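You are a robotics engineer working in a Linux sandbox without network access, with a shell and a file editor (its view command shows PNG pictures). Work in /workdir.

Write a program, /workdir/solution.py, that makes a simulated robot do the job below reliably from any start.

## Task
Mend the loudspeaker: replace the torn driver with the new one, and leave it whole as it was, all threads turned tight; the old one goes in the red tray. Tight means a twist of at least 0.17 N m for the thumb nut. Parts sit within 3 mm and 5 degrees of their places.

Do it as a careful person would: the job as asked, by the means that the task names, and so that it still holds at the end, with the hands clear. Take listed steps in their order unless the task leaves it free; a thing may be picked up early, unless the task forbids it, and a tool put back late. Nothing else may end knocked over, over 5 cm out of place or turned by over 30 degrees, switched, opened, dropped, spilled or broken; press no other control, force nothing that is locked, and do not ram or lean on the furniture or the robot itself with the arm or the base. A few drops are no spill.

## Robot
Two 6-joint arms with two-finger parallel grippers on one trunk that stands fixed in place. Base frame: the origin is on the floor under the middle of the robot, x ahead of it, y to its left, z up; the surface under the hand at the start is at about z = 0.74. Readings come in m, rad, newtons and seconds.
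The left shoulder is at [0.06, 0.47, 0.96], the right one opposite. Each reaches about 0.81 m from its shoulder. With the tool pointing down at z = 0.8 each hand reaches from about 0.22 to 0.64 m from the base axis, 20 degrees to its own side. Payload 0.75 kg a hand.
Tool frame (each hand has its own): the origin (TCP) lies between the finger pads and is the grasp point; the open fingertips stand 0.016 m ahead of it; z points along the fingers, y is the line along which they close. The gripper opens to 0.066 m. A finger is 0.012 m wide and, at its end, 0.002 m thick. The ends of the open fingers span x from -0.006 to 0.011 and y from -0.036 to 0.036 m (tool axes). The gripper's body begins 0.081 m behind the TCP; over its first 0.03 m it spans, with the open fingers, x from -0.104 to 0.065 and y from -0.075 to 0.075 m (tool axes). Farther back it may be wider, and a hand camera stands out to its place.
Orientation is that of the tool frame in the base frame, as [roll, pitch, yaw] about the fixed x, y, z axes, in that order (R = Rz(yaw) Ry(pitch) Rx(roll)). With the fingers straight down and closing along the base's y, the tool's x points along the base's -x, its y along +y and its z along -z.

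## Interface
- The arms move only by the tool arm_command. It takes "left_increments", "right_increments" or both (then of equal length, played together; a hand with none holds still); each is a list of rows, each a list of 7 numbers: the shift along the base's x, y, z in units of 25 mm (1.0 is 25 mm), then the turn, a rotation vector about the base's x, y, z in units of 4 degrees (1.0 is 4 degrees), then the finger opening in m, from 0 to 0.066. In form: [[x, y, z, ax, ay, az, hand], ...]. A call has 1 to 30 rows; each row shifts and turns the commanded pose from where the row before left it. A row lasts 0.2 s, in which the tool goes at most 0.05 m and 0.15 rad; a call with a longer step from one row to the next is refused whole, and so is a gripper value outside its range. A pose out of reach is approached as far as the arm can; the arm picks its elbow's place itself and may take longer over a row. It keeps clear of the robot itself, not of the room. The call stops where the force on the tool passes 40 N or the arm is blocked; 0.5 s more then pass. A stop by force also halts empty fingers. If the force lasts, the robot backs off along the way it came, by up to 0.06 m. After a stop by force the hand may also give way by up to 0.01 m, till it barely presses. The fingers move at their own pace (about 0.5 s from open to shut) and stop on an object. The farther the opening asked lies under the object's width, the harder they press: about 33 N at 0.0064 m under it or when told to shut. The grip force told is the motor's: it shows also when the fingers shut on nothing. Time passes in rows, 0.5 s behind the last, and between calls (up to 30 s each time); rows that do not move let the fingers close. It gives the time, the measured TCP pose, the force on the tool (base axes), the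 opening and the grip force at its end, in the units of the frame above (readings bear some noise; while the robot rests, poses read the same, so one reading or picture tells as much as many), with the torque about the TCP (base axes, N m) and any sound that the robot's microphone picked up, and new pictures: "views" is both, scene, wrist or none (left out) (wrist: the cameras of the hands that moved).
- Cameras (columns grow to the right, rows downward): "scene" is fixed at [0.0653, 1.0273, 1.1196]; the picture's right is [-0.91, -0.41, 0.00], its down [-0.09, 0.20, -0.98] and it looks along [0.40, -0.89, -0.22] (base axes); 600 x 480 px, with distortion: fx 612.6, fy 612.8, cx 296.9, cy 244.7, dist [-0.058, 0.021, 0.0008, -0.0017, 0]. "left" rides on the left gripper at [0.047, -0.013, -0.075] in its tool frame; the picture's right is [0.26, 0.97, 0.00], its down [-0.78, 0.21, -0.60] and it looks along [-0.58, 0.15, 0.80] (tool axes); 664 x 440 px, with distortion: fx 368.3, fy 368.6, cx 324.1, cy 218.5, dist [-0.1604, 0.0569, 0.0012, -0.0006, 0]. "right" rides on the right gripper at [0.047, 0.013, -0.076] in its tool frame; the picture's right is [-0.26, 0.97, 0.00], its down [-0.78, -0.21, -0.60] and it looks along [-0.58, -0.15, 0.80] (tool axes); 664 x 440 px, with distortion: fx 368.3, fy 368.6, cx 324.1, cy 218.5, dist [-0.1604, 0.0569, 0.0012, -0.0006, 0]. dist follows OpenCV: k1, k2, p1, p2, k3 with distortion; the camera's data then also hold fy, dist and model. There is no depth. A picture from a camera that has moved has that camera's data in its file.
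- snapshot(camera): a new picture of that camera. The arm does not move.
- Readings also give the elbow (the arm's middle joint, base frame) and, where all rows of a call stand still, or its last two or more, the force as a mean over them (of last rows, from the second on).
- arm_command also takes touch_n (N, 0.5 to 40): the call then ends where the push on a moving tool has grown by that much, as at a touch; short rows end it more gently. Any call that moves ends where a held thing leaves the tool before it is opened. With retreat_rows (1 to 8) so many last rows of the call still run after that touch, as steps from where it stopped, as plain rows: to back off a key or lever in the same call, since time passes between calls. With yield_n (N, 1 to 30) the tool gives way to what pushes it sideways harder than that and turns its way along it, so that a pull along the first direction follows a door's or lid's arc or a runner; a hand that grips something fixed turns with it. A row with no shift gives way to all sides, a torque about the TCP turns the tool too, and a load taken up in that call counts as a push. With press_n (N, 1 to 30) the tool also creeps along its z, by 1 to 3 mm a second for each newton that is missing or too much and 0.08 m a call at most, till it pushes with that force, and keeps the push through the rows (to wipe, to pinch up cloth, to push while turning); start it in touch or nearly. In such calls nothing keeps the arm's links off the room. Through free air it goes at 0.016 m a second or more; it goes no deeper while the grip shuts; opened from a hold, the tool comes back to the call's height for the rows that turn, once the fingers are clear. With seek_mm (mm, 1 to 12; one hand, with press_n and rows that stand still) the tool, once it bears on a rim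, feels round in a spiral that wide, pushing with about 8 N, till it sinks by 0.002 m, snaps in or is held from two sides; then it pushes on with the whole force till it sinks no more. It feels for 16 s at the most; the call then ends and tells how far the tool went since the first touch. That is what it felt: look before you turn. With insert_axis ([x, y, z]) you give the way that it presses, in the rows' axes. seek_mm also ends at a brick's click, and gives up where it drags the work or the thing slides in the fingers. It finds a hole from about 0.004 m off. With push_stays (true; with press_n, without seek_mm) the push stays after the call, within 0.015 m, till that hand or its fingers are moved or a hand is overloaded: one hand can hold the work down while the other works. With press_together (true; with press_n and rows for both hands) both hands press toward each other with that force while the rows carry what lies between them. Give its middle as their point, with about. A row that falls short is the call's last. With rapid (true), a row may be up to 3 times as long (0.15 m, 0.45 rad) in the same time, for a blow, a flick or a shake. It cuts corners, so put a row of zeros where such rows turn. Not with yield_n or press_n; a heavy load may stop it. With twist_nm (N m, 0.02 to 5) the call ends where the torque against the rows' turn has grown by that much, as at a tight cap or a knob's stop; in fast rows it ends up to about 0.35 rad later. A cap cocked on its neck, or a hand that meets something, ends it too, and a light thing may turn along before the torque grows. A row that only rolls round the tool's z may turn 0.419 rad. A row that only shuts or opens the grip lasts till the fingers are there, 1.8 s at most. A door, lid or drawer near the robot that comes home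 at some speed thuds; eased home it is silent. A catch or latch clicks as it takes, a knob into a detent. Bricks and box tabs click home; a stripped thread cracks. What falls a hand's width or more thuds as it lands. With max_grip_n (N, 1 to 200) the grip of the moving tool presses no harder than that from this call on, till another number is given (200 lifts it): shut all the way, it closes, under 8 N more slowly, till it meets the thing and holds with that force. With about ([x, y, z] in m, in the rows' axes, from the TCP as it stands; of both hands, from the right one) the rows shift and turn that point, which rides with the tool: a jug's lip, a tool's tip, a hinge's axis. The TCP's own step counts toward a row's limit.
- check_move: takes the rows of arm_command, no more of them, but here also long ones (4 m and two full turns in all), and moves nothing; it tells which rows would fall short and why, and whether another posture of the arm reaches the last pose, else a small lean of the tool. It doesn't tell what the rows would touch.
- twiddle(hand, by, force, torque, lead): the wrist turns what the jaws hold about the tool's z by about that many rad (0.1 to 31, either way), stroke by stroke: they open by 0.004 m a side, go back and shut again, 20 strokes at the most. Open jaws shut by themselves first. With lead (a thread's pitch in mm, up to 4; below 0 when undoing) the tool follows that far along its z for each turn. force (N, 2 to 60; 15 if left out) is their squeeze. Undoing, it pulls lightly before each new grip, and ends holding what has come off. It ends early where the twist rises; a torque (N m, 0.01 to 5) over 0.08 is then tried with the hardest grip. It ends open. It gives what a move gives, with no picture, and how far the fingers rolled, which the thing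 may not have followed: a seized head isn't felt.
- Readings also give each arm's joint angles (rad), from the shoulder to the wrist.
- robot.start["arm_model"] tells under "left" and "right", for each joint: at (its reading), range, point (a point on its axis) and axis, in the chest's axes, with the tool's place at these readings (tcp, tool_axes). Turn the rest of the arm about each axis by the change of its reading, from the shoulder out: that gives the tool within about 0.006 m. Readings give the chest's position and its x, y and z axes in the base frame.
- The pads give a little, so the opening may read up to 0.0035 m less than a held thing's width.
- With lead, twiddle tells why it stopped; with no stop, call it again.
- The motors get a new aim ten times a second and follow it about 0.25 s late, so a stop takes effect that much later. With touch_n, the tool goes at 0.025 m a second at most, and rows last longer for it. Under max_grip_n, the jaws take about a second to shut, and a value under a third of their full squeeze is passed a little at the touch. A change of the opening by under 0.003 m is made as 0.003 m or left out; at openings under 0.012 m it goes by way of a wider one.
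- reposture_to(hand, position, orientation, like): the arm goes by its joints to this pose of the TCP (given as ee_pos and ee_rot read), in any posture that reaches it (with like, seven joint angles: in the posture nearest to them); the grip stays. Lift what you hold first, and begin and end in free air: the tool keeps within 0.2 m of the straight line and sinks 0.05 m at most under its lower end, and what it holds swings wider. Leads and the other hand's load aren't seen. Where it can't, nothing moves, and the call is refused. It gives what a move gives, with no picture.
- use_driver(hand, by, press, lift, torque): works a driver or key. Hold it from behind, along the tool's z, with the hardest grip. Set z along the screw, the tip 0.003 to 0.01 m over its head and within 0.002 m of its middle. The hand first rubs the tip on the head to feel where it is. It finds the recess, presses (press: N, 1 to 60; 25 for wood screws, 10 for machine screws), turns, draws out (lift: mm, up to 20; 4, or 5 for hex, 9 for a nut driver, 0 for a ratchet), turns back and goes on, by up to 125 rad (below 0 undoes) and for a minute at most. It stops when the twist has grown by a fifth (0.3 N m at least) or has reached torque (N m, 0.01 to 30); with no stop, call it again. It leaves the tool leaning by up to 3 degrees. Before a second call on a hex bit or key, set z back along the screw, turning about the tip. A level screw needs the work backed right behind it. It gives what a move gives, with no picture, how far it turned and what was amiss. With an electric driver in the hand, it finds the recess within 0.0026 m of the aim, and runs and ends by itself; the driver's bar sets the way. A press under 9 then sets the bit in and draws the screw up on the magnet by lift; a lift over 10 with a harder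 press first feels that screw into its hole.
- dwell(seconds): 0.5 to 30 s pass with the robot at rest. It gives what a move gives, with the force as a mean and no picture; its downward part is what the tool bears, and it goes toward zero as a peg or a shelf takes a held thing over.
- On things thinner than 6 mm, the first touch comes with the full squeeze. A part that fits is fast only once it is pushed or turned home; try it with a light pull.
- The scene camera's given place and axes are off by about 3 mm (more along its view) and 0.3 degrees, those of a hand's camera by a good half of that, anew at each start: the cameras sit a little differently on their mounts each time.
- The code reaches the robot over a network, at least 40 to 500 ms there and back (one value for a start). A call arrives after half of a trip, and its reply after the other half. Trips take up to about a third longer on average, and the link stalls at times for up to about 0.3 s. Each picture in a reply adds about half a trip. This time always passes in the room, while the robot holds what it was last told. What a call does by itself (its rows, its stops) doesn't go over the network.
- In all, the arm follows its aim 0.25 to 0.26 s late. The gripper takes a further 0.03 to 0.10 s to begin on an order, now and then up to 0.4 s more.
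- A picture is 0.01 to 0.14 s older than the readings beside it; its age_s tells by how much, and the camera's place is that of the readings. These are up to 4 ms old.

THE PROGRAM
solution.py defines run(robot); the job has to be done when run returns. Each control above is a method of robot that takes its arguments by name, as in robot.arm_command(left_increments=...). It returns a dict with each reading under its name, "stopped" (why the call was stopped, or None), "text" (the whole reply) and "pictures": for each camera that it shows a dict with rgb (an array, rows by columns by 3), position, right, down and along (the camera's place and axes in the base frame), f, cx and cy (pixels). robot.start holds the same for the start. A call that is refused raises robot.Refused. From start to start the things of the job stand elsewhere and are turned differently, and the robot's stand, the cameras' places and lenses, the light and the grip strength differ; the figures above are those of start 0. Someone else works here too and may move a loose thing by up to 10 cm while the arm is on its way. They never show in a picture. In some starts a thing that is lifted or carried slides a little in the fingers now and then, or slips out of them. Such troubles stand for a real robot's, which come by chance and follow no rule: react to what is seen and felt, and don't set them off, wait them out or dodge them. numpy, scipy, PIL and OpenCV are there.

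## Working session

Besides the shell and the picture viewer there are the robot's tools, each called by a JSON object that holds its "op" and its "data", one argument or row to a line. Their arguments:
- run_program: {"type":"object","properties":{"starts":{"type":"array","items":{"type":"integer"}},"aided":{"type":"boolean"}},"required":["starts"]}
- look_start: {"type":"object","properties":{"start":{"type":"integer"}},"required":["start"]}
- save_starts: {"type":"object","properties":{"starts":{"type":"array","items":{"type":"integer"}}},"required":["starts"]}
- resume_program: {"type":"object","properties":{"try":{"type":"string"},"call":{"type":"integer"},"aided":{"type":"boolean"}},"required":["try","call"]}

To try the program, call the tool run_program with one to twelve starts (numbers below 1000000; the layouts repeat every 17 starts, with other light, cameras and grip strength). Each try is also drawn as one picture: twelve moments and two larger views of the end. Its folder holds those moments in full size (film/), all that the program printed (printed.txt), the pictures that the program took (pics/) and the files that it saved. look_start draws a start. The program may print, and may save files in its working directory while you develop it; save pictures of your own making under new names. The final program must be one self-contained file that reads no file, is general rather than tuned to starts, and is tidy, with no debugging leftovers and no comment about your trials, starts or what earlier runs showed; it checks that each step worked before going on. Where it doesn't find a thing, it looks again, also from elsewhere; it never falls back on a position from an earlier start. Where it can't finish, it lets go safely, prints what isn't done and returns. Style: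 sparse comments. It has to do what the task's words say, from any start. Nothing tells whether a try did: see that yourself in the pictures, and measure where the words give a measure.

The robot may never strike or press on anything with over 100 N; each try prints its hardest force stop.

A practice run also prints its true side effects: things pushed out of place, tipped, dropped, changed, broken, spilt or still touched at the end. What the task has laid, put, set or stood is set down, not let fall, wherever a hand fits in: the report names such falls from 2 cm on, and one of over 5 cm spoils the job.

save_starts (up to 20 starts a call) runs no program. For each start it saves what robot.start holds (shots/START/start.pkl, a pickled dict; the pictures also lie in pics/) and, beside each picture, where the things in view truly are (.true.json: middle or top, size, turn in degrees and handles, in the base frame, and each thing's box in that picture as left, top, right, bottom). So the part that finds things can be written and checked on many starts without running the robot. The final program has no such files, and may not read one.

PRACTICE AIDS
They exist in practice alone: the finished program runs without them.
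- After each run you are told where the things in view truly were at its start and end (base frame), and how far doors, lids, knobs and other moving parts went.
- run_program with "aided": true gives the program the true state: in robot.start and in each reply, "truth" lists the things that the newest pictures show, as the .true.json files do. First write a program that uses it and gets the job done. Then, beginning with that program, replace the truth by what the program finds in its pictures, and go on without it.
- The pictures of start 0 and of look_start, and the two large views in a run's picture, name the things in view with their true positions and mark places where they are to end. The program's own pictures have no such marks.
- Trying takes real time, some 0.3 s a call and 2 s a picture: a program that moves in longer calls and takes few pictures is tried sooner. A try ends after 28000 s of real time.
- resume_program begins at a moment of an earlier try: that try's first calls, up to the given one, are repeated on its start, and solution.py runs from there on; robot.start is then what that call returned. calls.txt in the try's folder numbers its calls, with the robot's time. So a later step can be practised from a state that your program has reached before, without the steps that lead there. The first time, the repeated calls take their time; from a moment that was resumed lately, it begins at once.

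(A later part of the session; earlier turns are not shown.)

```bash
cd /workdir; sed -n 1,420p src/f_job.py
```

```text
# ---------------------------------------------------------------- moving the parts

CLEAR = (STUD_TOP + 15) * MM
ABOVE_ALL = 0.08


class Handling(Bench):

    def __init__(self, robot):
        super().__init__(robot)
        self.working = None

    def nearer_arm(self, place):
        return min(self.arms, key=lambda arm: np.linalg.norm(place - arm.chain.shoulder) + 0.005 * arm.sign)

    def rise(self, arm):
        """Lifts a hand straight up, till it is above all on the cabinet."""
        height = self.cabinet[2, 3] + ABOVE_ALL - arm.tool()[2, 3]
        if height > 0.008:
            arm.move(arm.within_reach(shifted(arm.tool(), Z * height), 13 * MM), pace=0.015)

    def rest(self, arm):
        self.rise(arm)
        arm.reposture(pose((0.27, 0.40 * arm.sign, 1.02), pointing(-0.3 * arm.sign)))

    def use(self, arm):
        """Gets the other hand out of the way."""
        if self.working is not arm:
            self.rest(self.arms[self.arms[0] is arm])
        self.working = arm

    def travel(self, arm, target, opening=None):
        if not arm.aim_known:
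            arm.reposture(shifted(arm.tool(), Z * 0.002))
        arm.move(target, opening, pace=0.035)

    def view(self, arm, place, distance):
        """A picture of a place from above, with that place clear of the fingers."""
        self.use(arm)
        self.rise(arm)
        point = apply(arm.mount(), unit(np.array([0, -0.25, 1])) * distance)
        lean = min(arm.lean_for(place, point, 0.04), 40 * DEG)
        target = holding(place, pointing(arm.chain.azimuth(place), lean), point)
        target[2, 3] = max(target[2, 3], self.cabinet[2, 3] + ABOVE_ALL)
        self.travel(arm, arm.within_reach(target, 0.03), OPEN)
        return self.look(arm)

    def search(self, part):
        """Looks for a part round its last place, from one side after the other."""
        self.put(part, "lost", self.place_of(part))
        near = part.where[:3, 3]
        over_cabinet = np.linalg.norm(near[:2] - self.cabinet[:2, 3]) < 0.12
        views = [(0, 0, 0.17)] * bool(over_cabinet)
        views += [(x, y, 0.3) for x, y in ((0, 0), (-0.1, 0), (0, -0.17), (0, 0.17), (0.12, 0), (0, -0.35), (0, 0.35))]
        for x, y, distance in views:
            place = np.array([near[0] + x, near[1] + y, self.cabinet[2, 3] if distance < 0.2 else self.table_height])
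            if self.spot(self.view(self.nearer_arm(place), place, distance), part, place, 0.16):
                return
        raise Trouble(f"the {part.name} is not to be found")

    # ------------------------------------------------------------ choosing a grasp

    def route(self, part, where, on):
        """The poses by which a part leaves that place."""
        above = shifted(where, Z * (self.cabinet[2, 3] + CLEAR - where[2, 3]))
        if part.foot and on == "studs":
            return [above, shifted(above, self.cabinet[:3, :3] @ [-0.035, 0, part.foot])]
        return [shifted(above, Z * part.foot)]

    def clearance(self, part, tool, opening):
        points = apply(tool, hand_points(opening))
        return min(shape.gap(apply(inv(where), points)) for shape, where in self.things(but=part))

    def best_end(self, arm, part, grasp, where, on, yaws):
        """The cost and the pose of the best of the ways in which a part may be turned at one end of a carry."""
        options = []
        for yaw in yaws:
            turned = where @ level((0, 0, 0), yaw)
            slack = min(arm.chain.slack(p @ grasp) for p in self.route(part, turned, on)) / MM
            if slack > 7:
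                off = abs(wrap(heading_of(turned @ grasp) - arm.chain.azimuth(where[:3, 3])))
                load = max(arm.chain.load(p @ grasp, part.foot > 0) for p in [turned, *self.route(part, turned, on)])
                strain = 0.3 * max(35 - slack, 0) + 5 * max(15 - slack, 0) + 400 * max(load - EASY_LOAD, 0)
                options.append((3 * off ** 2 + strain, turned))
        best = np.inf, None
        for cost, turned in sorted(options, key=lambda option: option[0]):
            if cost < best[0]:
                gap = self.clearance(part, turned @ grasp, part.width + 0.012)
                cost += 8 * max(6 - gap / MM, 0) if gap > -MM else np.inf
                best = min(best, (cost, turned), key=lambda option: option[0])
        return best

    def best_goal(self, arm, part, grasp, goal, on):
        step = 180 if on == "studs" and not part.round else 15
        return self.best_end(arm, part, grasp, goal, on, np.arange(0, 360, step) * DEG)

    def choose_grasp(self, arm, part, goal, on):
        """The cost of the best carry with that arm, the tool's pose on the part, and the part's yaw at first."""
        place = self.place_of(part)
        source = level(place[:3, 3], yaw_of(place))
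        yaws = np.arange(0, 360, 15 if part.round else 180) * DEG
        best = np.inf, None, None
        for lean in range(0, 54, 2):
            for heading in part.headings * -arm.sign if lean < best[0] else []:
                grasp = holding(part.hold, pointing(heading, lean * DEG))
                cost, turned = self.best_end(arm, part, grasp, source, part.on, yaws)
                cost += lean + (10 * abs(heading) if on == "studs" else 0)
                if cost < best[0]:
                    cost += self.best_goal(arm, part, grasp, goal, on)[0]
                    best = min(best, (cost, grasp, yaw_of(turned)), key=lambda option: option[0])
        return best

    # ------------------------------------------------------------ picking and placing

    def upright(self, part, yaw):
        """Where the part stands, counted as turned by about that yaw."""
        place = self.place_of(part)
        return level(place[:3, 3], yaw if part.round else yaw + wrap(yaw_of(place) - yaw, np.pi))

    def watch(self, arm, part):
        picture = self.look(arm)
        if part.on is not arm:
            if not part.seen:
                raise Trouble(f"the {part.name} is not where it should be")
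        elif not arm.holds(part):
            raise Trouble(f"the {part.name} has left the fingers")
        elif part.share < 0.5:
            sure, where = self.seek(picture, part, self.place_of(part), SLID)
            if sure > max(part.share + 0.1, 0.4):
                self.put(part, arm, where)

    def seize(self, arm, part, grasp, yaw):
        above = self.route(part, self.upright(part, yaw), part.on)[0]
        self.travel(arm, above @ grasp, part.width + 0.016)
        self.watch(arm, part)
        if above[2, 3] - self.place_of(part)[2, 3] > 0.07:
            self.travel(arm, shifted(self.upright(part, yaw) @ grasp, Z * 0.035))
            self.watch(arm, part)
        target = self.upright(part, yaw) @ grasp
        arm.settle(shifted(target, Z * (arm.tool()[2, 3] - target[2, 3])), PAD, (2, 2, 2, 2, 2, 10), tries=3)
        arm.opening = part.width + 0.012
        arm.sink(target, short=1.5 * MM)
        arm.settle(target, PAD, (1.5, 1.5, 1.5, 1.3, 1.3, 2.5), tries=4)
        arm.grip(0.0)
        if not arm.holds(part):
            raise Trouble(f"the fingers missed the {part.name}")

    def pick(self, arm, part, grasp, yaw):
        self.seize(arm, part, grasp, yaw)
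        on, source = part.on, self.upright(part, yaw)
        self.put(part, arm, source)
        part.where[1, 3] -= apply(part.where, part.hold)[1]
        arm.laden = part.foot > 0
        self.lift(arm, part, source, on)

    def lift(self, arm, part, source, on):
        above, *onward = self.route(part, source, on)
        for _ in range(5):
            if on == "studs":
                arm.climb(self.tool_for(part, above), part.where[:3, 3])
                self.jostled()
            else:
                arm.move(self.tool_for(part, above), pace=0.02)
            self.watch(arm, part)
            if apply(self.place_of(part), part.holes)[:, 2].min() > above[2, 3] - 6 * MM:
                break
        else:
            raise Trouble(f"the {part.name} would not come free")
        for where in onward:
            arm.move(self.tool_for(part, where))

    def bring(self, arm, part, goal, on):
        for where in self.route(part, goal, on)[::-1]:
            self.travel(arm, self.tool_for(part, where))
        self.watch(arm, part)

    def tool_for(self, part, where):
        """The tool's pose that puts the held part there. The turn of a round part about its axis doesn't count."""
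        target = where @ inv(part.where)
        if part.round:
            target = where @ level((0, 0, 0), yaw_of(where) - heading_of(target)) @ inv(part.where)
        return target

    def let_go(self, arm, part, on):
        self.put(part, on, self.place_of(part))
        arm.laden = False
        arm.rows([arm.eased()] * 3, [0.0] + [part.width + 0.012] * 2)
        self.jostled()

    def withdraw(self, arm, part):
        height = self.cabinet[2, 3] + CLEAR - self.place_of(part)[2, 3]
        arm.move(shifted(arm.tool(), Z * (0.04 if height > 0.07 else height)), pace=0.012)
        self.watch(arm, part)
        self.rise(arm)

    def set_down(self, part, on, place, yaw):
        arm, goal = part.on, level(place[:3, 3], yaw)
        if on == "table":
            self.travel(arm, shifted(self.tool_for(part, goal), Z * 0.02))
        short = 0.6 * MM if on == "baffle" else -12 * MM
        if arm.sink(self.tool_for(part, goal), part.where[:3, 3], short) and on == "table":
            raise Trouble(f"there is nothing under the {part.name}")
        self.let_go(arm, part, on)
        self.withdraw(arm, part)

    def height_of(self, part):
        """How high the highest of the part's holes is above the baffle."""
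        return apply(inv(self.cabinet) @ self.place_of(part), part.holes)[:, 2].max()

    def slip_on(self, part, yaw, end):
        """Puts a held part over the studs, lowers it to that height and lets go."""
        arm = part.on

        def at(height):
            return self.tool_for(part, level(apply(self.cabinet, np.r_[part.seat[:2, 3], height]), yaw))

        def entered():
            return self.height_of(part) < (STUD_TOP - 2.5) * MM

        turns = (1.5, 1.5, 5) if part.round else (1, 1, 0.4)
        for _ in range(6):
            point = part.where[:3, 3]
            arm.settle(at(CLEAR), point, (*turns, 2, 2, 5), tries=3)
            arm.sink(at(STUD_TOP * MM), point, 6 * MM, (*turns, 1.2, 1.2, 1.5))
            self.watch(arm, part)
            point = part.where[:3, 3]
            over = shifted(at(STUD_TOP * MM), arm.rise()[1] * 4 * MM)
            for _ in range(6):
                if entered() or arm.settle(over, point, (*turns, 0.7, 0.7, 3), tries=1):
                    break
            arm.sink(at(STUD_TOP * MM), point, -4 * MM, (*turns, 0.9, 0.9, 1.5))
            self.jostled()
            self.watch(arm, part)
            if entered():
                break
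            arm.climb(at(CLEAR), part.where[:3, 3])
            self.watch(arm, part)
        else:
            raise Trouble(f"the {part.name} would not go over the studs")
        arm.sink(at(end), part.where[:3, 3], 0.6 * MM, None)
        self.let_go(arm, part, "studs")

    def fetch(self, part, on, place, arms=None):
        """Brings a part above a place, which a function gives in the base frame. Gives its yaw there."""
        if not isinstance(part.on, Arm):
            nearer = self.nearer_arm((self.place_of(part) + place())[:3, 3] / 2)
            options = [(*self.choose_grasp(arm, part, place(), on), arm) for arm in arms or self.arms]
            cost, grasp, yaw, arm = min(options, key=lambda option: option[0] + 3 * (option[3] is not nearer))
            if cost == np.inf:
                raise Trouble(f"the {part.name} is out of reach")
            self.use(arm)
            self.pick(arm, part, grasp, yaw)
        goal = self.best_goal(part.on, part, self.tool_for(part, np.eye(4)), place(), on)[1]
        if goal is None:
            raise Trouble(f"the {part.name} cannot be brought to its place")
        self.bring(part.on, part, goal, on)
        return yaw_of(goal)


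# ---------------------------------------------------------------- the job

THREAD, PITCH = 6.3 * MM, 1 * MM
TIGHT = 0.26
ATTEMPTS = 4
AROUND_NUT, NUT_GRIP, STROKE = 36 * MM, 11 * MM, 5.4
SPOTS = np.array([(-52, 67), (-70, 28), (38, 70), (69, 38)]) * MM


class Job(Handling):

    def nut_arm(self, nut):
        return self.nearer_arm((self.cabinet @ nut.seat)[:3, 3])

    def on_nut(self, arm, nut, above=0.0):
        """The tool's pose round a nut, in the middle of a stroke."""
        centre = self.place_of(nut)[:3, 3] + Z * NUT_GRIP
        heading, lean = arm.chain.azimuth(centre), arm.lean_for(centre, ON_AXIS, 13 * MM)
        if lean > 17 * DEG:
            raise Trouble(f"the {nut.name} is out of reach")
        target = holding(centre + Z * (above + 8 * MM * lean), pointing(heading, lean), ON_AXIS)
        return shifted(target, -turn(Z * heading) @ X * above * 0.4)

    def reach_nut(self, arm, nut):
        self.use(arm)
        if np.linalg.norm(arm.miss(self.on_nut(arm, nut))[0]) > 0.012:
            self.travel(arm, self.on_nut(arm, nut, 0.05), 0.04)
            self.watch(arm, nut)
            self.travel(arm, self.on_nut(arm, nut, 0.018))
            self.watch(arm, nut)
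            arm.move(self.on_nut(arm, nut), pace=0.01)

    def centre_on(self, arm, nut, point=ON_AXIS):
        target = self.on_nut(arm, nut)
        target = target @ level((0, 0, 0), yaw_of(inv(target) @ arm.tool())) @ pose(ON_AXIS - point)
        arm.settle(target, point, (3.5, 3.5, 5, 1.4, 1.4, 3), tries=4)

    def wind_to(self, arm, angle):
        if abs(angle - arm.q[5]) > 0.15:
            arm.rows(arm.rolled(angle - arm.q[5], arm.eased()))

    def stroke(self, arm, nut, way, **options):
        """Grips, turns, opens and turns back. Tells whether it was stopped on the way."""
        self.wind_to(arm, -STROKE / 2 * way)
        self.centre_on(arm, nut)
        start = arm.eased()
        there = arm.rolled(STROKE * way, start)
        back = arm.rolled(-STROKE * way, there[-1])
        turns, stopped = 0.82, False
        try:
            arm.rows([start] * 2 + there + there[-1:] + back,
                     [AROUND_NUT] + [nut.width - 4 * MM] * (1 + len(there)) + [AROUND_NUT] * (1 + len(back)), **options)
        except Trouble:
            turns, stopped = (arm.q[5] * way + STROKE / 2) / (2 * np.pi), True
            arm.grip(AROUND_NUT)
        nut.where[2, 3] = np.clip(nut.where[2, 3] - way * turns * PITCH, nut.seat[2, 3], nut.seat[2, 3] + THREAD)
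        self.jostled()
        return stopped

    def turns_from_seat(self, nut):
        return (nut.where[2, 3] - nut.seat[2, 3]) / PITCH

    def undo(self, nut):
        arm = self.nut_arm(nut)
        self.reach_nut(arm, nut)
        for count in range(20):
            self.stroke(arm, nut, -1)
            if count % 2 == 0 or self.turns_from_seat(nut) > 5.5:
                self.watch(arm, nut)
            if self.turns_from_seat(nut) > THREAD / PITCH - 0.6:
                self.stroke(arm, nut, -1)
                self.wind_to(arm, 0)
                return self.rise(arm)
        raise Trouble(f"the {nut.name} would not come off")

    def tighten(self, arm, nut):
        """Turns slowly with the hardest grip. Tells whether the full twist was reached."""
        self.wind_to(arm, -0.5)
        self.watch(arm, nut)
        self.centre_on(arm, nut, (ON_AXIS + PAD) / 2)
        arm.grip(0.0)
        twists = [0.0]
        while np.mean(twists[-2:]) < TIGHT and len(twists) < 16 and arm.holds(nut):
            arm.rows(arm.rolled(0.14 if twists[-1] < 0.13 else 0.06 if twists[-1] < TIGHT else 0.01, arm.aim))
            twists.append(-arm.torque @ arm.read[:3, 2])
        arm.grip(AROUND_NUT)
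        self.jostled()
        return np.mean(twists[-2:]) >= TIGHT

    def do_up(self, nut):
        arm = self.nut_arm(nut)
        self.reach_nut(arm, nut)
        bound = 0
        for count in range(24):
            stopped = self.stroke(arm, nut, 1, twist_nm=0.12)
            if count % 2 == 0 or stopped:
                self.watch(arm, nut)
            left = self.turns_from_seat(nut)
            if (left < 0.8 and stopped or left < 0.1) and self.tighten(arm, nut):
                return self.rise(arm)
            bound = bound + 1 if stopped and left > 1.5 else 0
            if bound == 2:
                for _ in range(2):
                    self.stroke(arm, nut, -1)
        raise Trouble(f"the {nut.name} would not turn tight")

    # ------------------------------------------------------------ the steps

    def survey(self):
        start = self.robot.start
        scene = Picture(start["pictures"]["scene"])
        self.find_cabinet(scene)
        for arm in self.arms:
            arm.calibrate_mount(arm.picture(start))
        pictures = [self.look(arm, arm.picture(start)) for arm in self.arms]
        self.find_tray(pictures + [scene])
        if not any(self.spot(p, self.new, p.camera[:3, 3] + 0.15 * X, 0.3) for p in pictures[::-1]):
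            self.put(self.new, "lost", self.cabinet)

    def park(self, part):
        """Stands a nut or a sleeve on the baffle, in the first free spot on its hand's side."""
        arm = part.on if isinstance(part.on, Arm) else self.nearer_arm(self.place_of(part)[:3, 3])
        others = [other.where[:3, 3] for other in self.parts if other.on == "baffle"]
        spots = [np.array([x, y * side, 0]) for side in (arm.sign, -arm.sign) for x, y in SPOTS]
        spot = pose(next(s for s in spots if all(np.linalg.norm(s - other) > 0.035 for other in others)))
        yaw = self.fetch(part, "baffle", lambda: self.cabinet @ spot, [arm])
        self.set_down(part, "baffle", self.cabinet @ spot, yaw)

    def bare_spot(self, arm):
        """A free place on the table, on that arm's side."""
        middle = self.cabinet[:3, 3]
        away = np.abs(MAP - middle)
        row = (away[..., 0] < 0.1) & (away[..., 1] < 0.6)
        out = np.linalg.norm((MAP - arm.chain.shoulder)[..., :2], axis=2)
        pictures = []
        for aside in 0.48, 0.3, 0.62:
            place = np.array([middle[0] - 0.03, middle[1] + aside * arm.sign, self.table_height])
            pictures.append(self.view(arm, place, 0.38))
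            room = free_room(pictures, self.table_height, row)
            cost = np.where((room > 0.095) & (out > 0.24) & (out < 0.5), 0.2 * away.sum(2) - room.clip(0, 0.13), np.inf)
            if cost.min() < np.inf:
                return pose(MAP.reshape(-1, 3)[cost.argmin()] + Z * self.table_height)

    def take_off_nut(self, nut):
        if nut.on == "studs":
            self.undo(nut)
        if nut.on != "baffle":
            self.park(nut)

    def take_off_sleeve(self, sleeve):
        if sleeve.on != "baffle":
            self.park(sleeve)

    def take_off_guard(self, guard):
        first = self.nearer_arm(self.cabinet[:3, 3] - 0.02 * Y)
        for arm in sorted(self.arms, key=lambda arm: arm is not first):
            if self.guard_spot is None:
                self.guard_spot, self.guard_arm = self.bare_spot(arm), arm
        if self.guard_spot is None:
```

```bash
cd /workdir; sed -n 420,500p src/f_job.py; cat src/e_bench.py; cat harness.py; cat last.sh sm.sh lg.sh ed.py
```

```text
        if self.guard_spot is None:
            raise Trouble("there is no room on the table for the guard")
        if guard.on != "table":
            yaw = self.fetch(guard, "table", lambda: self.guard_spot, [self.guard_arm])
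            self.set_down(guard, "table", self.guard_spot, yaw)

    guard_spot = None

    def in_tray(self, part):
        place = apply(inv(self.tray.where), self.place_of(part)[:3, 3])
        return part.on == "table" and (np.abs(place[:2]) < TRAY_SIZE / 2 - 0.045).all()

    def discard(self, torn):
        def place():
            return pose(np.r_[self.tray.where[:2, 3], self.table_height + TRAY_FLOOR + torn.foot])

        self.find_tray([self.scene()])
        if self.tray.on == "lost":
            raise Trouble("the red tray is not to be seen")
        if not self.in_tray(torn):
            yaw = self.fetch(torn, "table", place)
            if self.find_tray([self.scene()]):
                yaw = self.fetch(torn, "table", place)
            self.set_down(torn, "table", place(), yaw)
            self.find_tray([self.scene()])
        if not self.in_tray(torn):
            raise Trouble("the torn driver is not in the tray")

    def seated(self, part):
        return part.on == "studs" and np.linalg.norm(part.where[:3, 3] - part.seat[:3, 3]) < 2.5 * MM

    def put_on(self, part):
        if part.on == "lost":
            self.search(part)
        if not self.seated(part):
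            self.slip_on(part, self.fetch(part, "studs", lambda: self.cabinet @ part.seat), part.seat[2, 3])
            self.withdraw(self.working, part)
        if not self.seated(part):
            raise Trouble(f"the {part.name} is not seated")

    def screw_on(self, nut):
        if nut.on != "studs":
            start = shifted(nut.seat, Z * THREAD)
            self.slip_on(nut, self.fetch(nut, "studs", lambda: self.cabinet @ start), start[2, 3])
        self.do_up(nut)

    def recover(self, part):
        """Gets the hand clear and finds out where the part has got to."""
        arm, place = self.working, self.place_of(part)
        if part.on is arm and arm.holds(part):
            over_seat = np.linalg.norm((place - self.cabinet @ part.seat)[:2, 3]) < 0.015
            return self.lift(arm, part, level(place[:3, 3], yaw_of(place)), "studs" if over_seat else "table")
        self.put(part, "lost", place)
        arm.laden = False
        arm.grip(part.width + 0.012)
        self.rise(arm)
        self.look(arm)
        if not self.cabinet_seen and np.linalg.norm(place[:3, 3] - self.cabinet[:3, 3]) < 0.15:
            self.rest(arm)
            self.find_cabinet(self.scene())
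        self.search(part)

    def steps(self):
        return ([(self.take_off_nut, nut) for nut in self.nuts] + [(self.take_off_guard, self.guard)]
                + [(self.take_off_sleeve, sleeve) for sleeve in self.sleeves] + [(self.discard, self.torn)]
                + [(self.put_on, part) for part in [self.new, *self.sleeves[::-1], self.guard]]
                + [(self.screw_on, nut) for nut in self.nuts[::-1]])

    def insist(self, step, part):
        for attempt in range(ATTEMPTS):
            try:
                if attempt:
                    self.recover(part)
                return step(part)
            except Trouble as trouble:
                if attempt == ATTEMPTS - 1:
                    raise
                print(f"Trying again, as {trouble}")


# ---------------------------------------------------------------- what is where

TABLE_HEIGHT = 0.74
FIXED = spread(1e-3, 1e-3, 1e-3, 1e-3)
SEATED = spread(0.2, 0.7, 0.6, 0.2)
THREADED = spread(0.3, 0.1, 0.15, 0.6)
RESTING = spread(0.4, 2, 1.5, 0.4)
ON_TABLE = spread(0.8, 3, 4.5, 2.5)
SLID = spread(6, 6, 5, 6)
GRIPPED = np.diag(np.r_[np.array([1.2, 5, 1.5]) * DEG, np.array([1.5, 0.5, 1.5]) * MM] ** 2)


class Part:
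    """A loose part. Its pose is given in the frame of what carries it: "studs", "baffle", "table" or an arm."""

    def __init__(self, name, shape, seat=(0, 0, 0), hold=0, width=0, foot=0, holes=(0,), headings=None):
        self.name, self.shape = name, shape
        self.seat, self.hold, self.width = pose(np.array(seat) * MM), Z * hold * MM, width * MM
        self.foot, self.holes = foot * MM, np.outer(holes, Y) * MM
        self.round, self.headings = headings is None, np.array(headings or [0]) * DEG
        self.on, self.where = "studs", self.seat
        self.share = self.sought = 0.0

    @property
    def seen(self):
        return self.share > 0.4 and self.sought > 15


class Bench:
    """Keeps track of the cabinet and the parts through the hands' cameras."""

    def __init__(self, robot):
        self.robot = robot
        self.calibration = Calibration()
        self.arms = [Arm(robot, side, self.calibration) for side in ("left", "right")]
        self.cabinet_shape = cabinet_shape()
        studs = {"left": STUD_Y, "right": -STUD_Y}
        nut, sleeve, driver = nut_shape(), sleeve_shape(), driver_shape()
        self.nuts = [Part(k + " nut", nut, (0, y, 31), 8, 25) for k, y in studs.items()]
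        self.sleeves = [Part(k + " sleeve", sleeve, (0, y, 4), 12, 15) for k, y in studs.items()]
        ears = STUD_Y, -STUD_Y
        self.guard = Part("guard", guard_shape(), (0, 0, 26), 13, 31, 0, ears, [0])
        self.torn, self.new = (Part(k + " driver", driver, (0, 0, 0), 3, 20, DRIVER_FOOT, ears, headings)
                               for k, headings in (("torn", [0, 20, 30, 40, 50]), ("new", [10, 20, 30, 40])))
        self.tray = Part("red tray", tray_shape(), headings=[0])
        self.new.on = self.tray.on = "lost"
        self.parts = self.nuts + self.sleeves + [self.guard, self.torn, self.new, self.tray]
        self.cabinet_seen = False

    @property
    def cabinet(self):
        return self.calibration.cabinet()

    @property
    def table_height(self):
        return self.cabinet[2, 3] - CABINET_HEIGHT * MM

    def place_of(self, part):
        if isinstance(part.on, Arm):
            return part.on.tool() @ part.where
        return part.where if part.on in ("table", "lost") else self.cabinet @ part.where

    def jostled(self):
        self.calibration.loosen_cabinet(1.5 * MM, 1 * DEG)

    def look(self, arm, picture=None):
        """Takes a picture and corrects the calibration and the poses of all that it shows."""
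        picture = picture or arm.picture()
        calibration = self.calibration
        expected = calibration.expect(lambda state: inv(arm.camera(state)) @ calibration.cabinet(state))
        fit = Fit()
        fit.add("camera", arm.camera(), FIXED)
        fit.add("cabinet", *expected[:2], self.cabinet_shape, on="camera")
        for part in self.parts:
            place, yaw = part.where[:3, 3], yaw_of(part.where)
            if part.on is arm:
                moved = adjoint(inv(part.where) @ pose(PAD))
                fit.add(part.name, inv(arm.mount()) @ part.where, moved @ GRIPPED @ moved.T, part.shape, on="camera")
            elif part.on == "studs":
                fit.add(part.name, level([*part.seat[:2, 3], place[2]], yaw), THREADED if part in self.nuts else SEATED,
                        part.shape, on="cabinet")
            elif part.on == "baffle":
                fit.add(part.name, level([*place[:2], part.foot], yaw), RESTING, part.shape, on="cabinet")
            elif part.on == "table" and np.linalg.norm(place - arm.camera()[:3, 3]) < 0.33:
                fit.add(part.name, level(place, yaw), ON_TABLE, part.shape)
        fit.view(picture, "camera", fit.shapes)
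        fit.solve()
        self.cabinet_seen = fit.support["cabinet"][0] > 25 and fit.share("cabinet") > 0.35
        if self.cabinet_seen:
            calibration.learn(expected, fit.between("camera", "cabinet"), fit.doubt("camera", "cabinet"))
        for part in self.parts:
            part.share = part.sought = 0.0
            if part.name in fit.poses:
                part.share, part.sought = fit.share(part.name), fit.support[part.name][1]
                if part.seen and part.on in ("studs", "baffle"):
                    part.where = fit.between("cabinet", part.name)
                elif part.seen:
                    part.where = (arm.mount() if part.on is arm else arm.camera()) @ fit.between("camera", part.name)
        picture.camera = arm.camera()
        return picture

    def scene(self):
        return Picture(self.robot.snapshot(camera="scene")["pictures"]["scene"])

    def things(self, but=None):
        """The shapes and poses of all that is known, but one part."""
        return [(self.cabinet_shape, self.cabinet)] + [(part.shape, self.place_of(part)) for part in self.parts
                                                       if part is not but and part.on != "lost"]

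    def seek(self, picture, part, where, doubt):
        """Looks for a part about a pose. Gives how sure that is, from 0 to 1, and the pose that fits."""
        fit = Fit()
        fit.add("camera", picture.camera, FIXED)
        for number, (shape, place) in enumerate(self.things(but=part)):
            fit.add(number, place, FIXED, shape)
        fit.add(part.name, where, doubt, part.shape)
        fit.view(picture, "camera", [part.name])
        fit.solve()
        found, sought = fit.support[part.name]
        return found / (sought + 10), fit.poses[part.name]

    def put(self, part, on, where):
        """Notes what carries a part, and its pose in the base frame."""
        part.on, part.where = on, np.eye(4)
        part.where = inv(self.place_of(part)) @ where

    def find_cabinet(self, picture):
        """Finds the cabinet, with what stands on it, in a picture of the scene."""
        middle = level((0.47, 0, TABLE_HEIGHT + CABINET_HEIGHT * MM))
        found = []
        for rough in sweep(picture, self.cabinet_shape, middle, 0.25, np.arange(-40, 50, 10) * DEG, [], 3):
            for yaw in yaw_of(rough), wrap(yaw_of(rough) + np.pi / 2, np.pi):
                fit = Fit()
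                fit.add("camera", picture.camera, FIXED)
                fit.add("cabinet", level(rough[:3, 3], yaw), spread(0.2, 4, 10, 2), self.cabinet_shape)
                for part in self.parts:
                    if part.on in ("studs", "baffle"):
                        fit.add(part.name, part.where, SEATED, part.shape, on="cabinet")
                fit.view(picture, "camera", fit.shapes)
                found.append((fit.solve(2), fit.share("cabinet"), fit.poses["cabinet"]))
        _, share, where = max(found, key=lambda f: f[0])
        if share < 0.3:
            raise Trouble("the loudspeaker is not to be seen")
        self.calibration.set_cabinet(level(np.r_[where[:2, 3], middle[2, 3]], yaw_of(where)), 6 * MM, 2 * MM, 1.5 * DEG)

    def find_tray(self, pictures):
        """Finds the tray by its colour, then by its edges in the first picture. Tells whether it is in a new place."""
        yaws, scores = match_rectangle(redness(pictures, self.table_height + 0.02), TRAY_SIZE)
        best = np.unravel_index(scores.argmax(), scores.shape)
        if scores[best] < 0.5:
            return False
        if self.tray.on == "table":
            near = np.linalg.norm(MAP - self.tray.where[:3, 3] * [1, 1, 0], axis=2) < 0.015
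            if scores[:, near].max(initial=0) > scores[best] - 0.12:
                return False
        starts = [level(MAP[best[1:]] + Z * self.table_height, yaws[best[0]] + more) for more in (0, np.pi / 2)]
        sure, where = max((self.seek(pictures[0], self.tray, start, spread(0.3, 5, 12, 2)) for start in starts),
                          key=lambda f: f[0])
        self.put(self.tray, "table", where if sure > 0.35 else starts[0])
        return True

    def spot(self, picture, part, near, reach):
        """Looks for an upright part on the studs, the baffle and the table. Tells whether it was found."""
        things, cabinet = self.things(but=part), self.cabinet
        planes = [("table", level([*near[:2], self.table_height + part.foot]), reach)]
        planes += [("baffle", cabinet, 0.085)] * part.round
        found = [(*self.seek(picture, part, cabinet @ part.seat, spread(1, 2, 1.5, 3)), "studs")]
        for on, middle, reach in planes:
            for where in sweep(picture, part.shape, middle, reach, [0] if part.round else [0, 1, 2], things, 3):
                if (np.abs(apply(inv(cabinet), where[:3, 3])[:2]).max() < 0.085) == (on == "baffle"):
                    for turned in sweep(picture, part.shape, where, 0, [0] if part.round else np.arange(36) * 5 * DEG, things, 1):
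                        found.append((*self.seek(picture, part, turned, spread(0.5, 4, 4, 2)), on))
        taken = [where[:3, 3] for shape, where in things if shape is part.shape]
        for sure, where, on in sorted(found, key=lambda f: -f[0]):
            if sure > 0.45 and all(np.linalg.norm(where[:3, 3] - place) > 0.6 * part.shape.size for place in taken):
                self.put(part, on, where)
                return True
        return False
import sys, pickle, time, os, traceback
sys.path.insert(0,'/workdir')
import lib
from viz import *
LOG=open('log.txt','w')
def say(*a): print(*a,file=LOG,flush=True)
def both(*a): say('PRINT',*a); print(*a)
lib.print=both
class Rec:
    """records the replies; pictures go to PNG"""
    def __init__(s,robot): s.r=robot; s.start=robot.start; s.Refused=robot.Refused; s.n=0; s.wall={}; s.t0=time.time(); s.f=open('rec.pkl','wb'); s.dump('start',{},robot.start); s.truth=robot.start.get('truth',[]); s.known={}
    def dump(s,name,k,r):
        r=dict(r); r['pictures']={c:dict(p,rgb=cv2.imencode('.png',p['rgb'])[1]) for c,p in r.get('pictures',{}).items()}
        pickle.dump((name,k,r),s.f); s.f.flush()
    def __getattr__(s,name):
        def call(**k):
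            t0=time.time(); r=getattr(s.r,name)(**k); s.wall[name]=s.wall.get(name,0)+time.time()-t0; s.n+=1; s.dump(name,k,r); s.last=r
            if r.get('truth'): s.truth=r['truth']
            h=k.get('hand') or next((x[:-11] for x in k if x.endswith('_increments')),None)
            if h and name!='check_move':
                opt={a:b for a,b in k.items() if not a.endswith('increments') and a not in('views','hand','position','orientation','like')}
                rows=np.array(k.get(h+'_increments',[[0]*7])); d=rows.sum(0)
                extra=[l for l in r['text'].split('\n') if not l.startswith(('time_s','left_','right_','chest','left joints','right joints','truth'))]
                say(f"  #{s.n} t{r['time_s']:.0f} {name[:4]} {h[0]} n{len(rows)} d{(d[:3]*25).round(1)} r{np.linalg.norm(d[3:6])*4:.0f} {opt or ''} -> {(np.array(r[h+'_ee_pos'])*1000).round(1)} F{np.round(r.get(h+'_mean force',r[h+'_ft_force']),1)} T{r[h+'_ft_torque']} w{r[h+'_gripper_width']*1000:.1f} g{r[h+'_grasp_force']:.0f}",*extra)
            return r
        return call
    def show(s,*names):
        for t in s.truth:
            if 'centre' in t and any(n in t['name'] for n in names): say('     TRUTH',t['name'],t['centre'],t['yaw'],t['tilt'])
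def hook(rec):
    os.makedirs('ov',exist_ok=True); old=lib.Bench.look; solve=lib.Fit.solve; last=[None]
    def keep(self,*a): last[0]=self; return solve(self,*a)
    lib.Fit.solve=keep
    def look(self,arm,*a,**k):
        c0=inv(arm.camera())@self.cabinet; t=time.time()
        p=old(self,arm,*a,**k); f=last[0]
        cv2.imwrite(f'ov/{rec.n:04d}.jpg',overlay(f,scale=1.5))
        say(f'  look #{rec.n} {arm.side[0]} {time.time()-t:.1f}s cab {f.share("cabinet"):.2f}/{f.support["cabinet"][1]:.0f} jump',f6(inv(c0)@inv(arm.camera())@self.cabinet),' '.join(f'{p.name[0]}{p.name.split()[-1][0]}:{p.share:.2f}/{p.sought:.0f}' for p in self.parts if p.sought>0),*[f'\n      held {p.name} '+f6(p.where@pose(axes=DOWN))+' in cab '+f6(inv(self.cabinet)@self.place_of(p)) for p in self.parts if p.on is arm])
        return p
    lib.Bench.look=look
    oldk=lib.Bench.seek
    def seek(self,picture,part,where,doubt):
        r=oldk(self,picture,part,where,doubt); say(f'    seek #{rec.n}',part.name,'%.2f'%r[0],f6(r[1]),'moved',f6(inv(where)@r[1])); return r
    lib.Bench.seek=seek
    oldg=lib.Job.choose_grasp
    def choose(self,arm,part,*a):
        t=time.time(); c,g,y=oldg(self,arm,part,*a)
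        if g is not None:
            s=level(self.place_of(part)[:3,3],y)
            say(f'--- grasp {part.name} {arm.side} cost {c:.0f} lean {tilt_of(g@pose(axes=DOWN))/DEG:.0f} rel {heading_of(g)/DEG:.0f} heading {heading_of(s@g)/DEG:.0f} gap',round(self.clearance(part,s@g,part.width+.012)/MM,1),'slack %.0f load %.2f'%(arm.chain.slack(s@g)/MM,arm.chain.load(s@g,part.foot>0)),f'{time.time()-t:.1f}s')
        return c,g,y
    lib.Job.choose_grasp=choose
    olds=lib.Arm.sink
    def sink(self,target,point=PAD,*a,**k):
        say('    sink from',(self.miss(target,point)[0]/MM).round(1)); r=olds(self,target,point,*a,**k); say('    sink',r,(self.miss(target,point)[0]/MM).round(1)); return r
    lib.Arm.sink=sink
    oldm=lib.Arm.move
    def move(self,target,*a,**k):
        q0=self.q; oldm(self,target,*a,**k); s,r=self.miss(target); A=turn(Z*self.chain.azimuth(target[:3,3]))
        say('      miss',(s@A/MM).round(1),(r@A/DEG).round(1),'dq',((self.q-q0)*1000).round(),'lag',((self.chain.solve(self.aim,self.q)-self.q)*1000).round(),'slack %.0f load %.2f'%(self.chain.slack(self.read)/MM,self.chain.load(self.read,self.laden)))
    lib.Arm.move=move
    oldc=lib.Arm.correct
    def correct(self,target,point,limits):
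        q0=self.q; a0=self.chain.solve(self.aim,q0); e0=self.errors(target,point,[1]*6)[0]; oldc(self,target,point,limits); e=self.errors(target,point,[1]*6)[0]; a=self.chain.solve(self.aim,q0)
        say('      corr',e0.round(1),'>',e.round(1),'cmd',((a-a0)*1000).round(),'got',((self.q-q0)*1000).round(),'lag',((a-self.q)*1000).round())
    lib.Arm.correct=correct
    oldr=lib.Job.recover
    def recover(self,part):
        try: oldr(self,part)
        finally: say('RECOVER',part.name,part.on if isinstance(part.on,str) else 'held',f6(self.place_of(part))); rec.show('cab',part.name.split()[-1])
    lib.Job.recover=recover
def checkpoint(rec,b,name):
    for o in [b]+b.arms: o.robot=None
    pickle.dump((rec.n,b),open(f'ck_{name}.pkl','wb'))
    for o in [b]+b.arms: o.robot=rec
    say(f'=== CHECKPOINT {name} at call {rec.n}, wall {time.time()-rec.t0:.0f}',{k:round(v) for k,v in rec.wall.items()})
def resume(robot,path):
    rec=Rec(robot); hook(rec); rec.n,b=pickle.load(open('/workdir/runs/'+path,'rb'))
    for o in [b]+b.arms: o.robot=rec
    for a in b.arms:
        if a.side+'_ee_pos' in robot.start: assert np.abs(a.read[:3,3]-robot.start[a.side+'_ee_pos']).max()<.004,('wrong call; want',rec.n)
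    import types; new=Job(types.SimpleNamespace(start=pickle.load(open('/workdir/shots/0/start.pkl','rb')))); b.cabinet_shape=new.cabinet_shape
    for p,q in zip(b.parts,new.parts):
        for k,v in vars(q).items():
            if k not in vars(p) or k in('shape','hold','width','foot','holes','headings'): setattr(p,k,v)
    for a,c in zip(b.arms,new.arms): a.chain.upper,a.chain.fore=c.chain.upper,c.chain.fore
    for k,v in vars(new).items():
        if k not in vars(b): setattr(b,k,v)
    return rec,b
def begin(robot):
    rec=Rec(robot); hook(rec); b=Job(rec); b.survey(); rec.show('cab','new','tray')
    for p in b.new,b.tray: say('  found',p.name,p.on,f6(p.where))
    return rec,b
def go(rec,b,first=0,last=99):
    for i,(step,part) in list(enumerate(b.steps()))[first:last+1]:
        say('=====',i,step.__name__,part.name)
        try: b.insist(step,part)
        except Trouble as t: both('TROUBLE in',i,step.__name__,part.name,t); rec.show('nut','cab','sleeve','guard','driver'); return
        except Exception: both('CRASH',traceback.format_exc()); return
        rec.show('cab',part.name.split()[-1],*['tray']*(part is b.torn)); checkpoint(rec,b,str(i))
    for a in b.arms: b.rest(a)
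    both('DONE')
def resume_any(robot,pattern):
    import glob
    def off(p):
        n,b=pickle.load(open(p,'rb'))
        return max(np.abs(a.read[:3,3]-robot.start[a.side+'_ee_pos']).max() for a in b.arms)+abs(max(a.reply['time_s'] for a in b.arms)-robot.start['time_s'])*1e-4
    best=min(glob.glob('/workdir/runs/'+pattern),key=off); say('resume',best)
    return resume(robot,best[len('/workdir/runs/'):])
ls -d /workdir/runs/*/ | tail -${1:-1} | head -1
grep "====\|CHECK\|TROUBLE\|grasp\|stopped\|TRUTH\|^the \|found\|out of reach" $(sh /workdir/last.sh $1)log.txt | grep -v "^===== " | sed "s/ T\[.*\] w/ w/; s/{'repost.*//; s/{'arm_c.*//" | cut -c1-190
# usage: lg.sh [n-th last]   compact log
cat $(sh /workdir/last.sh $1)log.txt | sed 's/ T\[.*\] w/ w/; s/ dq \[.*//; s/arm_ //' | cut -c1-210
def sub(f,a,b,n=1):
    s=open(f).read(); assert a in s,(f,a); open(f,'w').write(s.replace(a,b,n))
def between(f,a,b,new):
    s=open(f).read(); i=s.index(a); j=s.index(b,i) if b else len(s); open(f,'w').write(s[:i]+new+s[j:])
A,B,C,D,E,J=['src/'+n for n in('a_geom.py','b_shapes.py','c_vision.py','d_arm.py','e_bench.py','f_job.py')]
```

```bash
cd /workdir; cat src/a_geom.py src/b_shapes.py
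```

```text
import cv2
import numpy as np
from scipy.spatial import ConvexHull
from scipy.spatial.transform import Rotation

MM = 0.001
DEG = np.pi / 180
X, Y, Z = np.eye(3)


# ---------------------------------------------------------------- rigid poses

def turn(vector):
    return cv2.Rodrigues(np.asarray(vector, float))[0]


def turn_of(matrix):
    return Rotation.from_matrix(matrix[:3, :3]).as_rotvec()


def pose(place=(0, 0, 0), axes=None):
    result = np.eye(4)
    result[:3, 3] = place
    if axes is not None:
        result[:3, :3] = axes
    return result


def inv(p):
    return pose(-p[:3, :3].T @ p[:3, 3], p[:3, :3].T)


def nudge(six):
    return pose(six[3:], turn(six[:3]))


def six_of(p):
    return np.r_[turn_of(p), p[:3, 3]]


def apply(p, points):
    return points @ p[:3, :3].T + p[:3, 3]


def shifted(p, by):
    return pose(p[:3, 3] + by, p[:3, :3])


def yaw_of(p):
    return np.arctan2(p[1, 0] - p[0, 1], p[0, 0] + p[1, 1])


def tilt_of(p):
    return np.arccos(np.clip(p[2, 2], -1, 1))


def level(place, yaw=0.0):
    return pose(place, turn(Z * yaw))


def wrap(angle, period=2 * np.pi):
    return (angle + period / 2) % period - period / 2


def unit(v):
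    return v / np.maximum(np.linalg.norm(v, axis=-1, keepdims=True), 1e-12)


def cross_matrix(v):
    return np.array([[0, -v[2], v[1]], [v[2], 0, -v[0]], [-v[1], v[0], 0]])


def adjoint(p):
    axes = p[:3, :3]
    return np.block([[axes, np.zeros((3, 3))], [cross_matrix(p[:3, 3]) @ axes, axes]])


def spread(tilt, yaw, side, height):
    """Covariance of a pose in its own frame, from degrees and millimetres."""
    return np.diag(np.r_[np.array([tilt, tilt, yaw]) * DEG, np.array([side, side, height]) * MM] ** 2)


# ---------------------------------------------------------------- the parts' shapes (given in mm)

def scatter(count):
    return (np.arange(count) * 0.6180339887 + 0.31) % 1


class Shape:
    """Upright boxes and cylinders that hide things, and the edges that show in a picture."""

    STEP = 0.4

    def __init__(self, size):
        self.size = size * MM
        self.solids, self.walls, self.curves = [], [], []

    def curve(self, points, tangents, weight):
        self.curves.append(np.c_[points * MM, tangents, scatter(len(points)), np.full(len(points), weight)])

    def line(self, a, b, weight=1.0):
        a, b = np.array(a, float), np.array(b, float)
        length = np.linalg.norm(b - a)
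        at = np.arange(0.5, length - 0.5, self.STEP)[:, None]
        self.curve(a + at * (b - a) / length, np.tile((b - a) / length, (len(at), 1)), weight)

    def circle(self, x, y, z, radius, weight=1.0):
        a = np.linspace(0, 2 * np.pi, int(2 * np.pi * radius / self.STEP), endpoint=False)
        c, s = np.cos(a), np.sin(a)
        self.curve(np.c_[x + radius * c, y + radius * s, z + 0 * a], np.c_[-s, c, 0 * a], weight)

    def rectangle(self, x0, x1, y0, y1, z, weight=1.0):
        corners = [(x0, y0, z), (x1, y0, z), (x1, y1, z), (x0, y1, z)]
        for i in range(4):
            self.line(corners[i - 1], corners[i], weight)

    def box(self, x0, x1, y0, y1, z0, z1, hole=None, weight=1.0):
        self.solids.append((np.array([x0, x1, y0, y1]) * MM, z0 * MM, z1 * MM, hole and np.array(hole) * MM))
        if weight:
            self.rectangle(x0, x1, y0, y1, z0, weight)
            self.rectangle(x0, x1, y0, y1, z1, weight)
            for x, y in (x0, y0), (x1, y0), (x1, y1), (x0, y1):
                self.line((x, y, z0), (x, y, z1), weight)
            if hole:
                self.circle(*hole[:2], z0, hole[2], weight)
                self.circle(*hole[:2], z1, hole[2], weight)

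    def tube(self, x, y, inner, outer, z0, z1, weight=1.0, ends=(True, True)):
        hole = np.array([x, y, inner]) * MM if inner else None
        self.solids.append((np.array([x, y, outer]) * MM, z0 * MM, z1 * MM, hole))
        if weight:
            self.walls.append((x * MM, y * MM, outer * MM, np.arange(z0 + 0.5, z1 - 0.5, self.STEP) * MM, weight))
            for z, shown in zip((z0, z1), ends):
                for radius in inner, outer:
                    if radius and shown:
                        self.circle(x, y, z, radius, weight)

    def merge(self):
        """Drops the edges that lie where two solids join."""
        edges = np.vstack(self.curves)
        x, y, z = edges[:, :3].T
        gap = 0.05 * MM
        for base, z0, z1, hole in self.solids:
            inside = (z > z0 - gap) & (z < z1 + gap)
            if len(base) == 3:
                inside &= np.hypot(x - base[0], y - base[1]) < base[2] - gap
            else:
                inside &= (x > base[0] + gap) & (x < base[1] - gap) & (y > base[2] + gap) & (y < base[3] - gap)
            if hole is not None:
                inside &= np.hypot(x - hole[0], y - hole[1]) > hole[2] + gap
            edges[inside, 7] = 0
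        self.curves = [edges[edges[:, 7] > 0]]

    def edges(self, eye):
        """Rows of point, tangent, rank and weight, with the outlines of the cylinders as seen from eye."""
        if len(self.curves) > 1:
            self.curves = [np.vstack(self.curves)]
        rows = list(self.curves)
        for x, y, radius, heights, weight in self.walls:
            away = np.hypot(eye[0] - x, eye[1] - y)
            if away > 1.2 * radius:
                for side in -1, 1:
                    a = np.arctan2(eye[1] - y, eye[0] - x) + side * np.arccos(radius / away)
                    row = np.tile([x + radius * np.cos(a), y + radius * np.sin(a), 0, 0, 0, 1, 0, weight],
                                  (len(heights), 1))
                    row[:, 2], row[:, 6] = heights, scatter(len(heights))
                    rows.append(row)
        return np.vstack(rows)

    def hides(self, eye, points):
        ray = points - eye
        ray[np.abs(ray) < 1e-9] = 1e-9
        length = np.linalg.norm(ray, axis=1)
        flat = ray[:, 0] ** 2 + ray[:, 1] ** 2

        def slab(axis, low, high):
            a, b = (low - eye[axis]) / ray[:, axis], (high - eye[axis]) / ray[:, axis]
            return np.minimum(a, b), np.maximum(a, b)

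        def disc(x, y, radius):
            middle = ((x - eye[0]) * ray[:, 0] + (y - eye[1]) * ray[:, 1]) / flat
            half = np.sqrt(np.maximum(middle ** 2 - ((x - eye[0]) ** 2 + (y - eye[1]) ** 2 - radius ** 2) / flat, 0))
            return middle - half, middle + half

        def both(a, b):
            return np.maximum(a[0], b[0]), np.minimum(a[1], b[1])

        hidden = np.zeros(len(points), bool)
        for base, z0, z1, hole in self.solids:
            span = disc(*base) if len(base) == 3 else both(slab(0, *base[:2]), slab(1, *base[2:]))
            span = both(both(span, slab(2, z0, z1)), (0, 1))
            through = span[1] - span[0]
            if hole is not None:
                free = both(span, disc(*hole))
                through -= np.maximum(free[1] - free[0], 0)
            hidden |= through * length > 0.1 * MM
        return hidden

    def gap(self, points):
        """About how far the nearest of the points is from the solids."""
        x, y, z = points[np.linalg.norm(points[:, :2], axis=1) < self.size + 0.02].T
        least = 0.02
        for base, z0, z1, hole in self.solids:
            if len(base) == 3:
                away = np.hypot(x - base[0], y - base[1]) - base[2]
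            else:
                away = np.max([base[0] - x, x - base[1], base[2] - y, y - base[3]], axis=0)
            if hole is not None:
                away = np.maximum(away, hole[2] - np.hypot(x - hole[0], y - hole[1]))
            least = np.max([away, z0 - z, z - z1], axis=0).min(initial=least)
        return least


STUD_Y, STUD_TOP = 67, 43.5
CABINET_HEIGHT = 110
DRIVER_FOOT = 48


def cabinet_shape():
    """Origin in the middle of the baffle, the studs along y, the label toward -x."""
    s = Shape(130)
    s.box(-85, 85, -85, 85, -CABINET_HEIGHT, 0, hole=(0, 0, 47), weight=0)
    s.rectangle(-85, 85, -85, 85, 0)
    s.rectangle(-85, 85, -85, 85, -8.5, 0.3)
    s.rectangle(-85, 85, -85, 85, -CABINET_HEIGHT, 0.3)
    s.rectangle(-78.8, -67.5, -25.5, 25.5, 0.4)
    for a in -1, 1:
        s.tube(0, a * STUD_Y, 0, 3, 0, 42.5, ends=(True, False))
        s.circle(0, a * STUD_Y, 43.8, 2)
        for b in -1, 1:
            s.circle(77 * a, 77 * b, 0.3, 1.8)
            s.line((85 * a, 85 * b, 0), (85 * a, 85 * b, -CABINET_HEIGHT), 0.5)
    return s


def driver_shape():
    """Origin in the middle of the flange's underside, the ears along y."""
    s = Shape(80)
    s.tube(0, 0, 38, 56, 0.5, 4)
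    s.box(-11, 11, 50, 77.3, 0.5, 4, hole=(0, STUD_Y, 4))
    s.box(-11, 11, -77.3, -50, 0.5, 4, hole=(0, -STUD_Y, 4))
    s.merge()
    s.circle(0, 0, 4.2, 45)
    s.tube(0, 0, 0, 10.1, -16, 12, ends=(False, True))
    s.tube(0, 0, 0, 6, 12, 17, weight=0)
    s.circle(0, 0, 20.5, 3)
    return s


def guard_shape():
    """Origin in the middle of the ring's underside, the ears along y."""
    s = Shape(80)
    s.tube(0, 0, 50, 56, 0.5, 5)
    s.box(-11, 11, 53, 77.3, 0.5, 5, hole=(0, STUD_Y, 4))
    s.box(-11, 11, -77.3, -53, 0.5, 5, hole=(0, -STUD_Y, 4))
    s.merge()
    for x, half in (-28, 41), (0, 50), (28, 41):
        s.box(x - 1.5, x + 1.5, -half, half, 1, 4.5)
    s.box(-6, 6, -15, 15, 4, 17.6, weight=0)
    s.rectangle(-6, 6, -15, 15, 17.6)
    return s


def sleeve_shape():
    s = Shape(25)
    s.tube(0, 0, 3.5, 7.55, 0, 22)
    return s


def nut_shape():
    s = Shape(20)
    s.tube(0, 0, 3.3, 12.4, 13.5, 14, ends=(False, True))
    s.tube(0, 0, 3.3, 12.8, 4.7, 13.5, ends=(True, False))
    s.tube(0, 0, 3.3, 7, 0, 4.7, weight=0)
    return s


TRAY_SIZE, TRAY_FLOOR = np.array([200, 170]) * MM, 5 * MM


def tray_shape():
    s = Shape(130)
    for x0, x1, y0, y1 in (-100, 100, -85, -78), (-100, 100, 78, 85), (-100, -93, -85, 85), (93, 100, -85, 85):
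        s.box(x0, x1, y0, y1, 0, 28, weight=0)
    s.rectangle(-100, 100, -85, 85, 28)
    s.rectangle(-100, 100, -85, 85, 0)
    s.rectangle(-93, 93, -78, 78, 28, 0.3)
    s.rectangle(-93, 93, -78, 78, 5, 0.5)
    return s


FINGERTIP = 16 * MM
FINGER_HULLS = [
    [(8.3, 0, 16), (8.3, 1.7, 16), (-1, 0, 16), (20.7, 29.5, -46), (20.7, 0, -46), (-30, 7.8, -62), (0, 30, -62)],
    [(26.5, 3.5, -46), (26.5, 23, -46), (27.5, 3.5, -54), (27.5, 23, -54), (15, 3.5, -64), (15, 23, -64)],
]


def fingers_shape(opening):
    """The fingers' outlines, in the tool's frame."""
    s = Shape(60)
    half = opening / MM / 2
    for side in -1, 1:
        s.line((8.5, side * (half + 2.1), 15), (15.9, side * (half + 18.7), -22))
        s.line((7.8, side * half, 16), (-0.5, side * half, 16), 3.0)
        s.line((-1.7, side * (half + 0.2), 14), (-19.5, side * (half + 5), -34))
    return s


def finger_corners(opening):
    return [(np.array(hull) * MM + Y * opening / 2) * [1, side, 1] for hull in FINGER_HULLS for side in (1, -1)]


def finger_points(opening):
    """For each convex piece of the fingers, points that fill it."""
    return [np.unique(np.linspace(corners[:, None], corners[None], 14).reshape(-1, 3).round(5), axis=0)
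            for corners in finger_corners(opening)]


def hand_points(opening):
    body = np.mgrid[-104:66:6.5, -75:76:6, -111:-80:30].reshape(3, -1).T
    camera = np.mgrid[30:66:5, -35:36:5, -68:-67].reshape(3, -1).T
    return np.vstack(finger_points(opening) + [body * MM, camera * MM])
```

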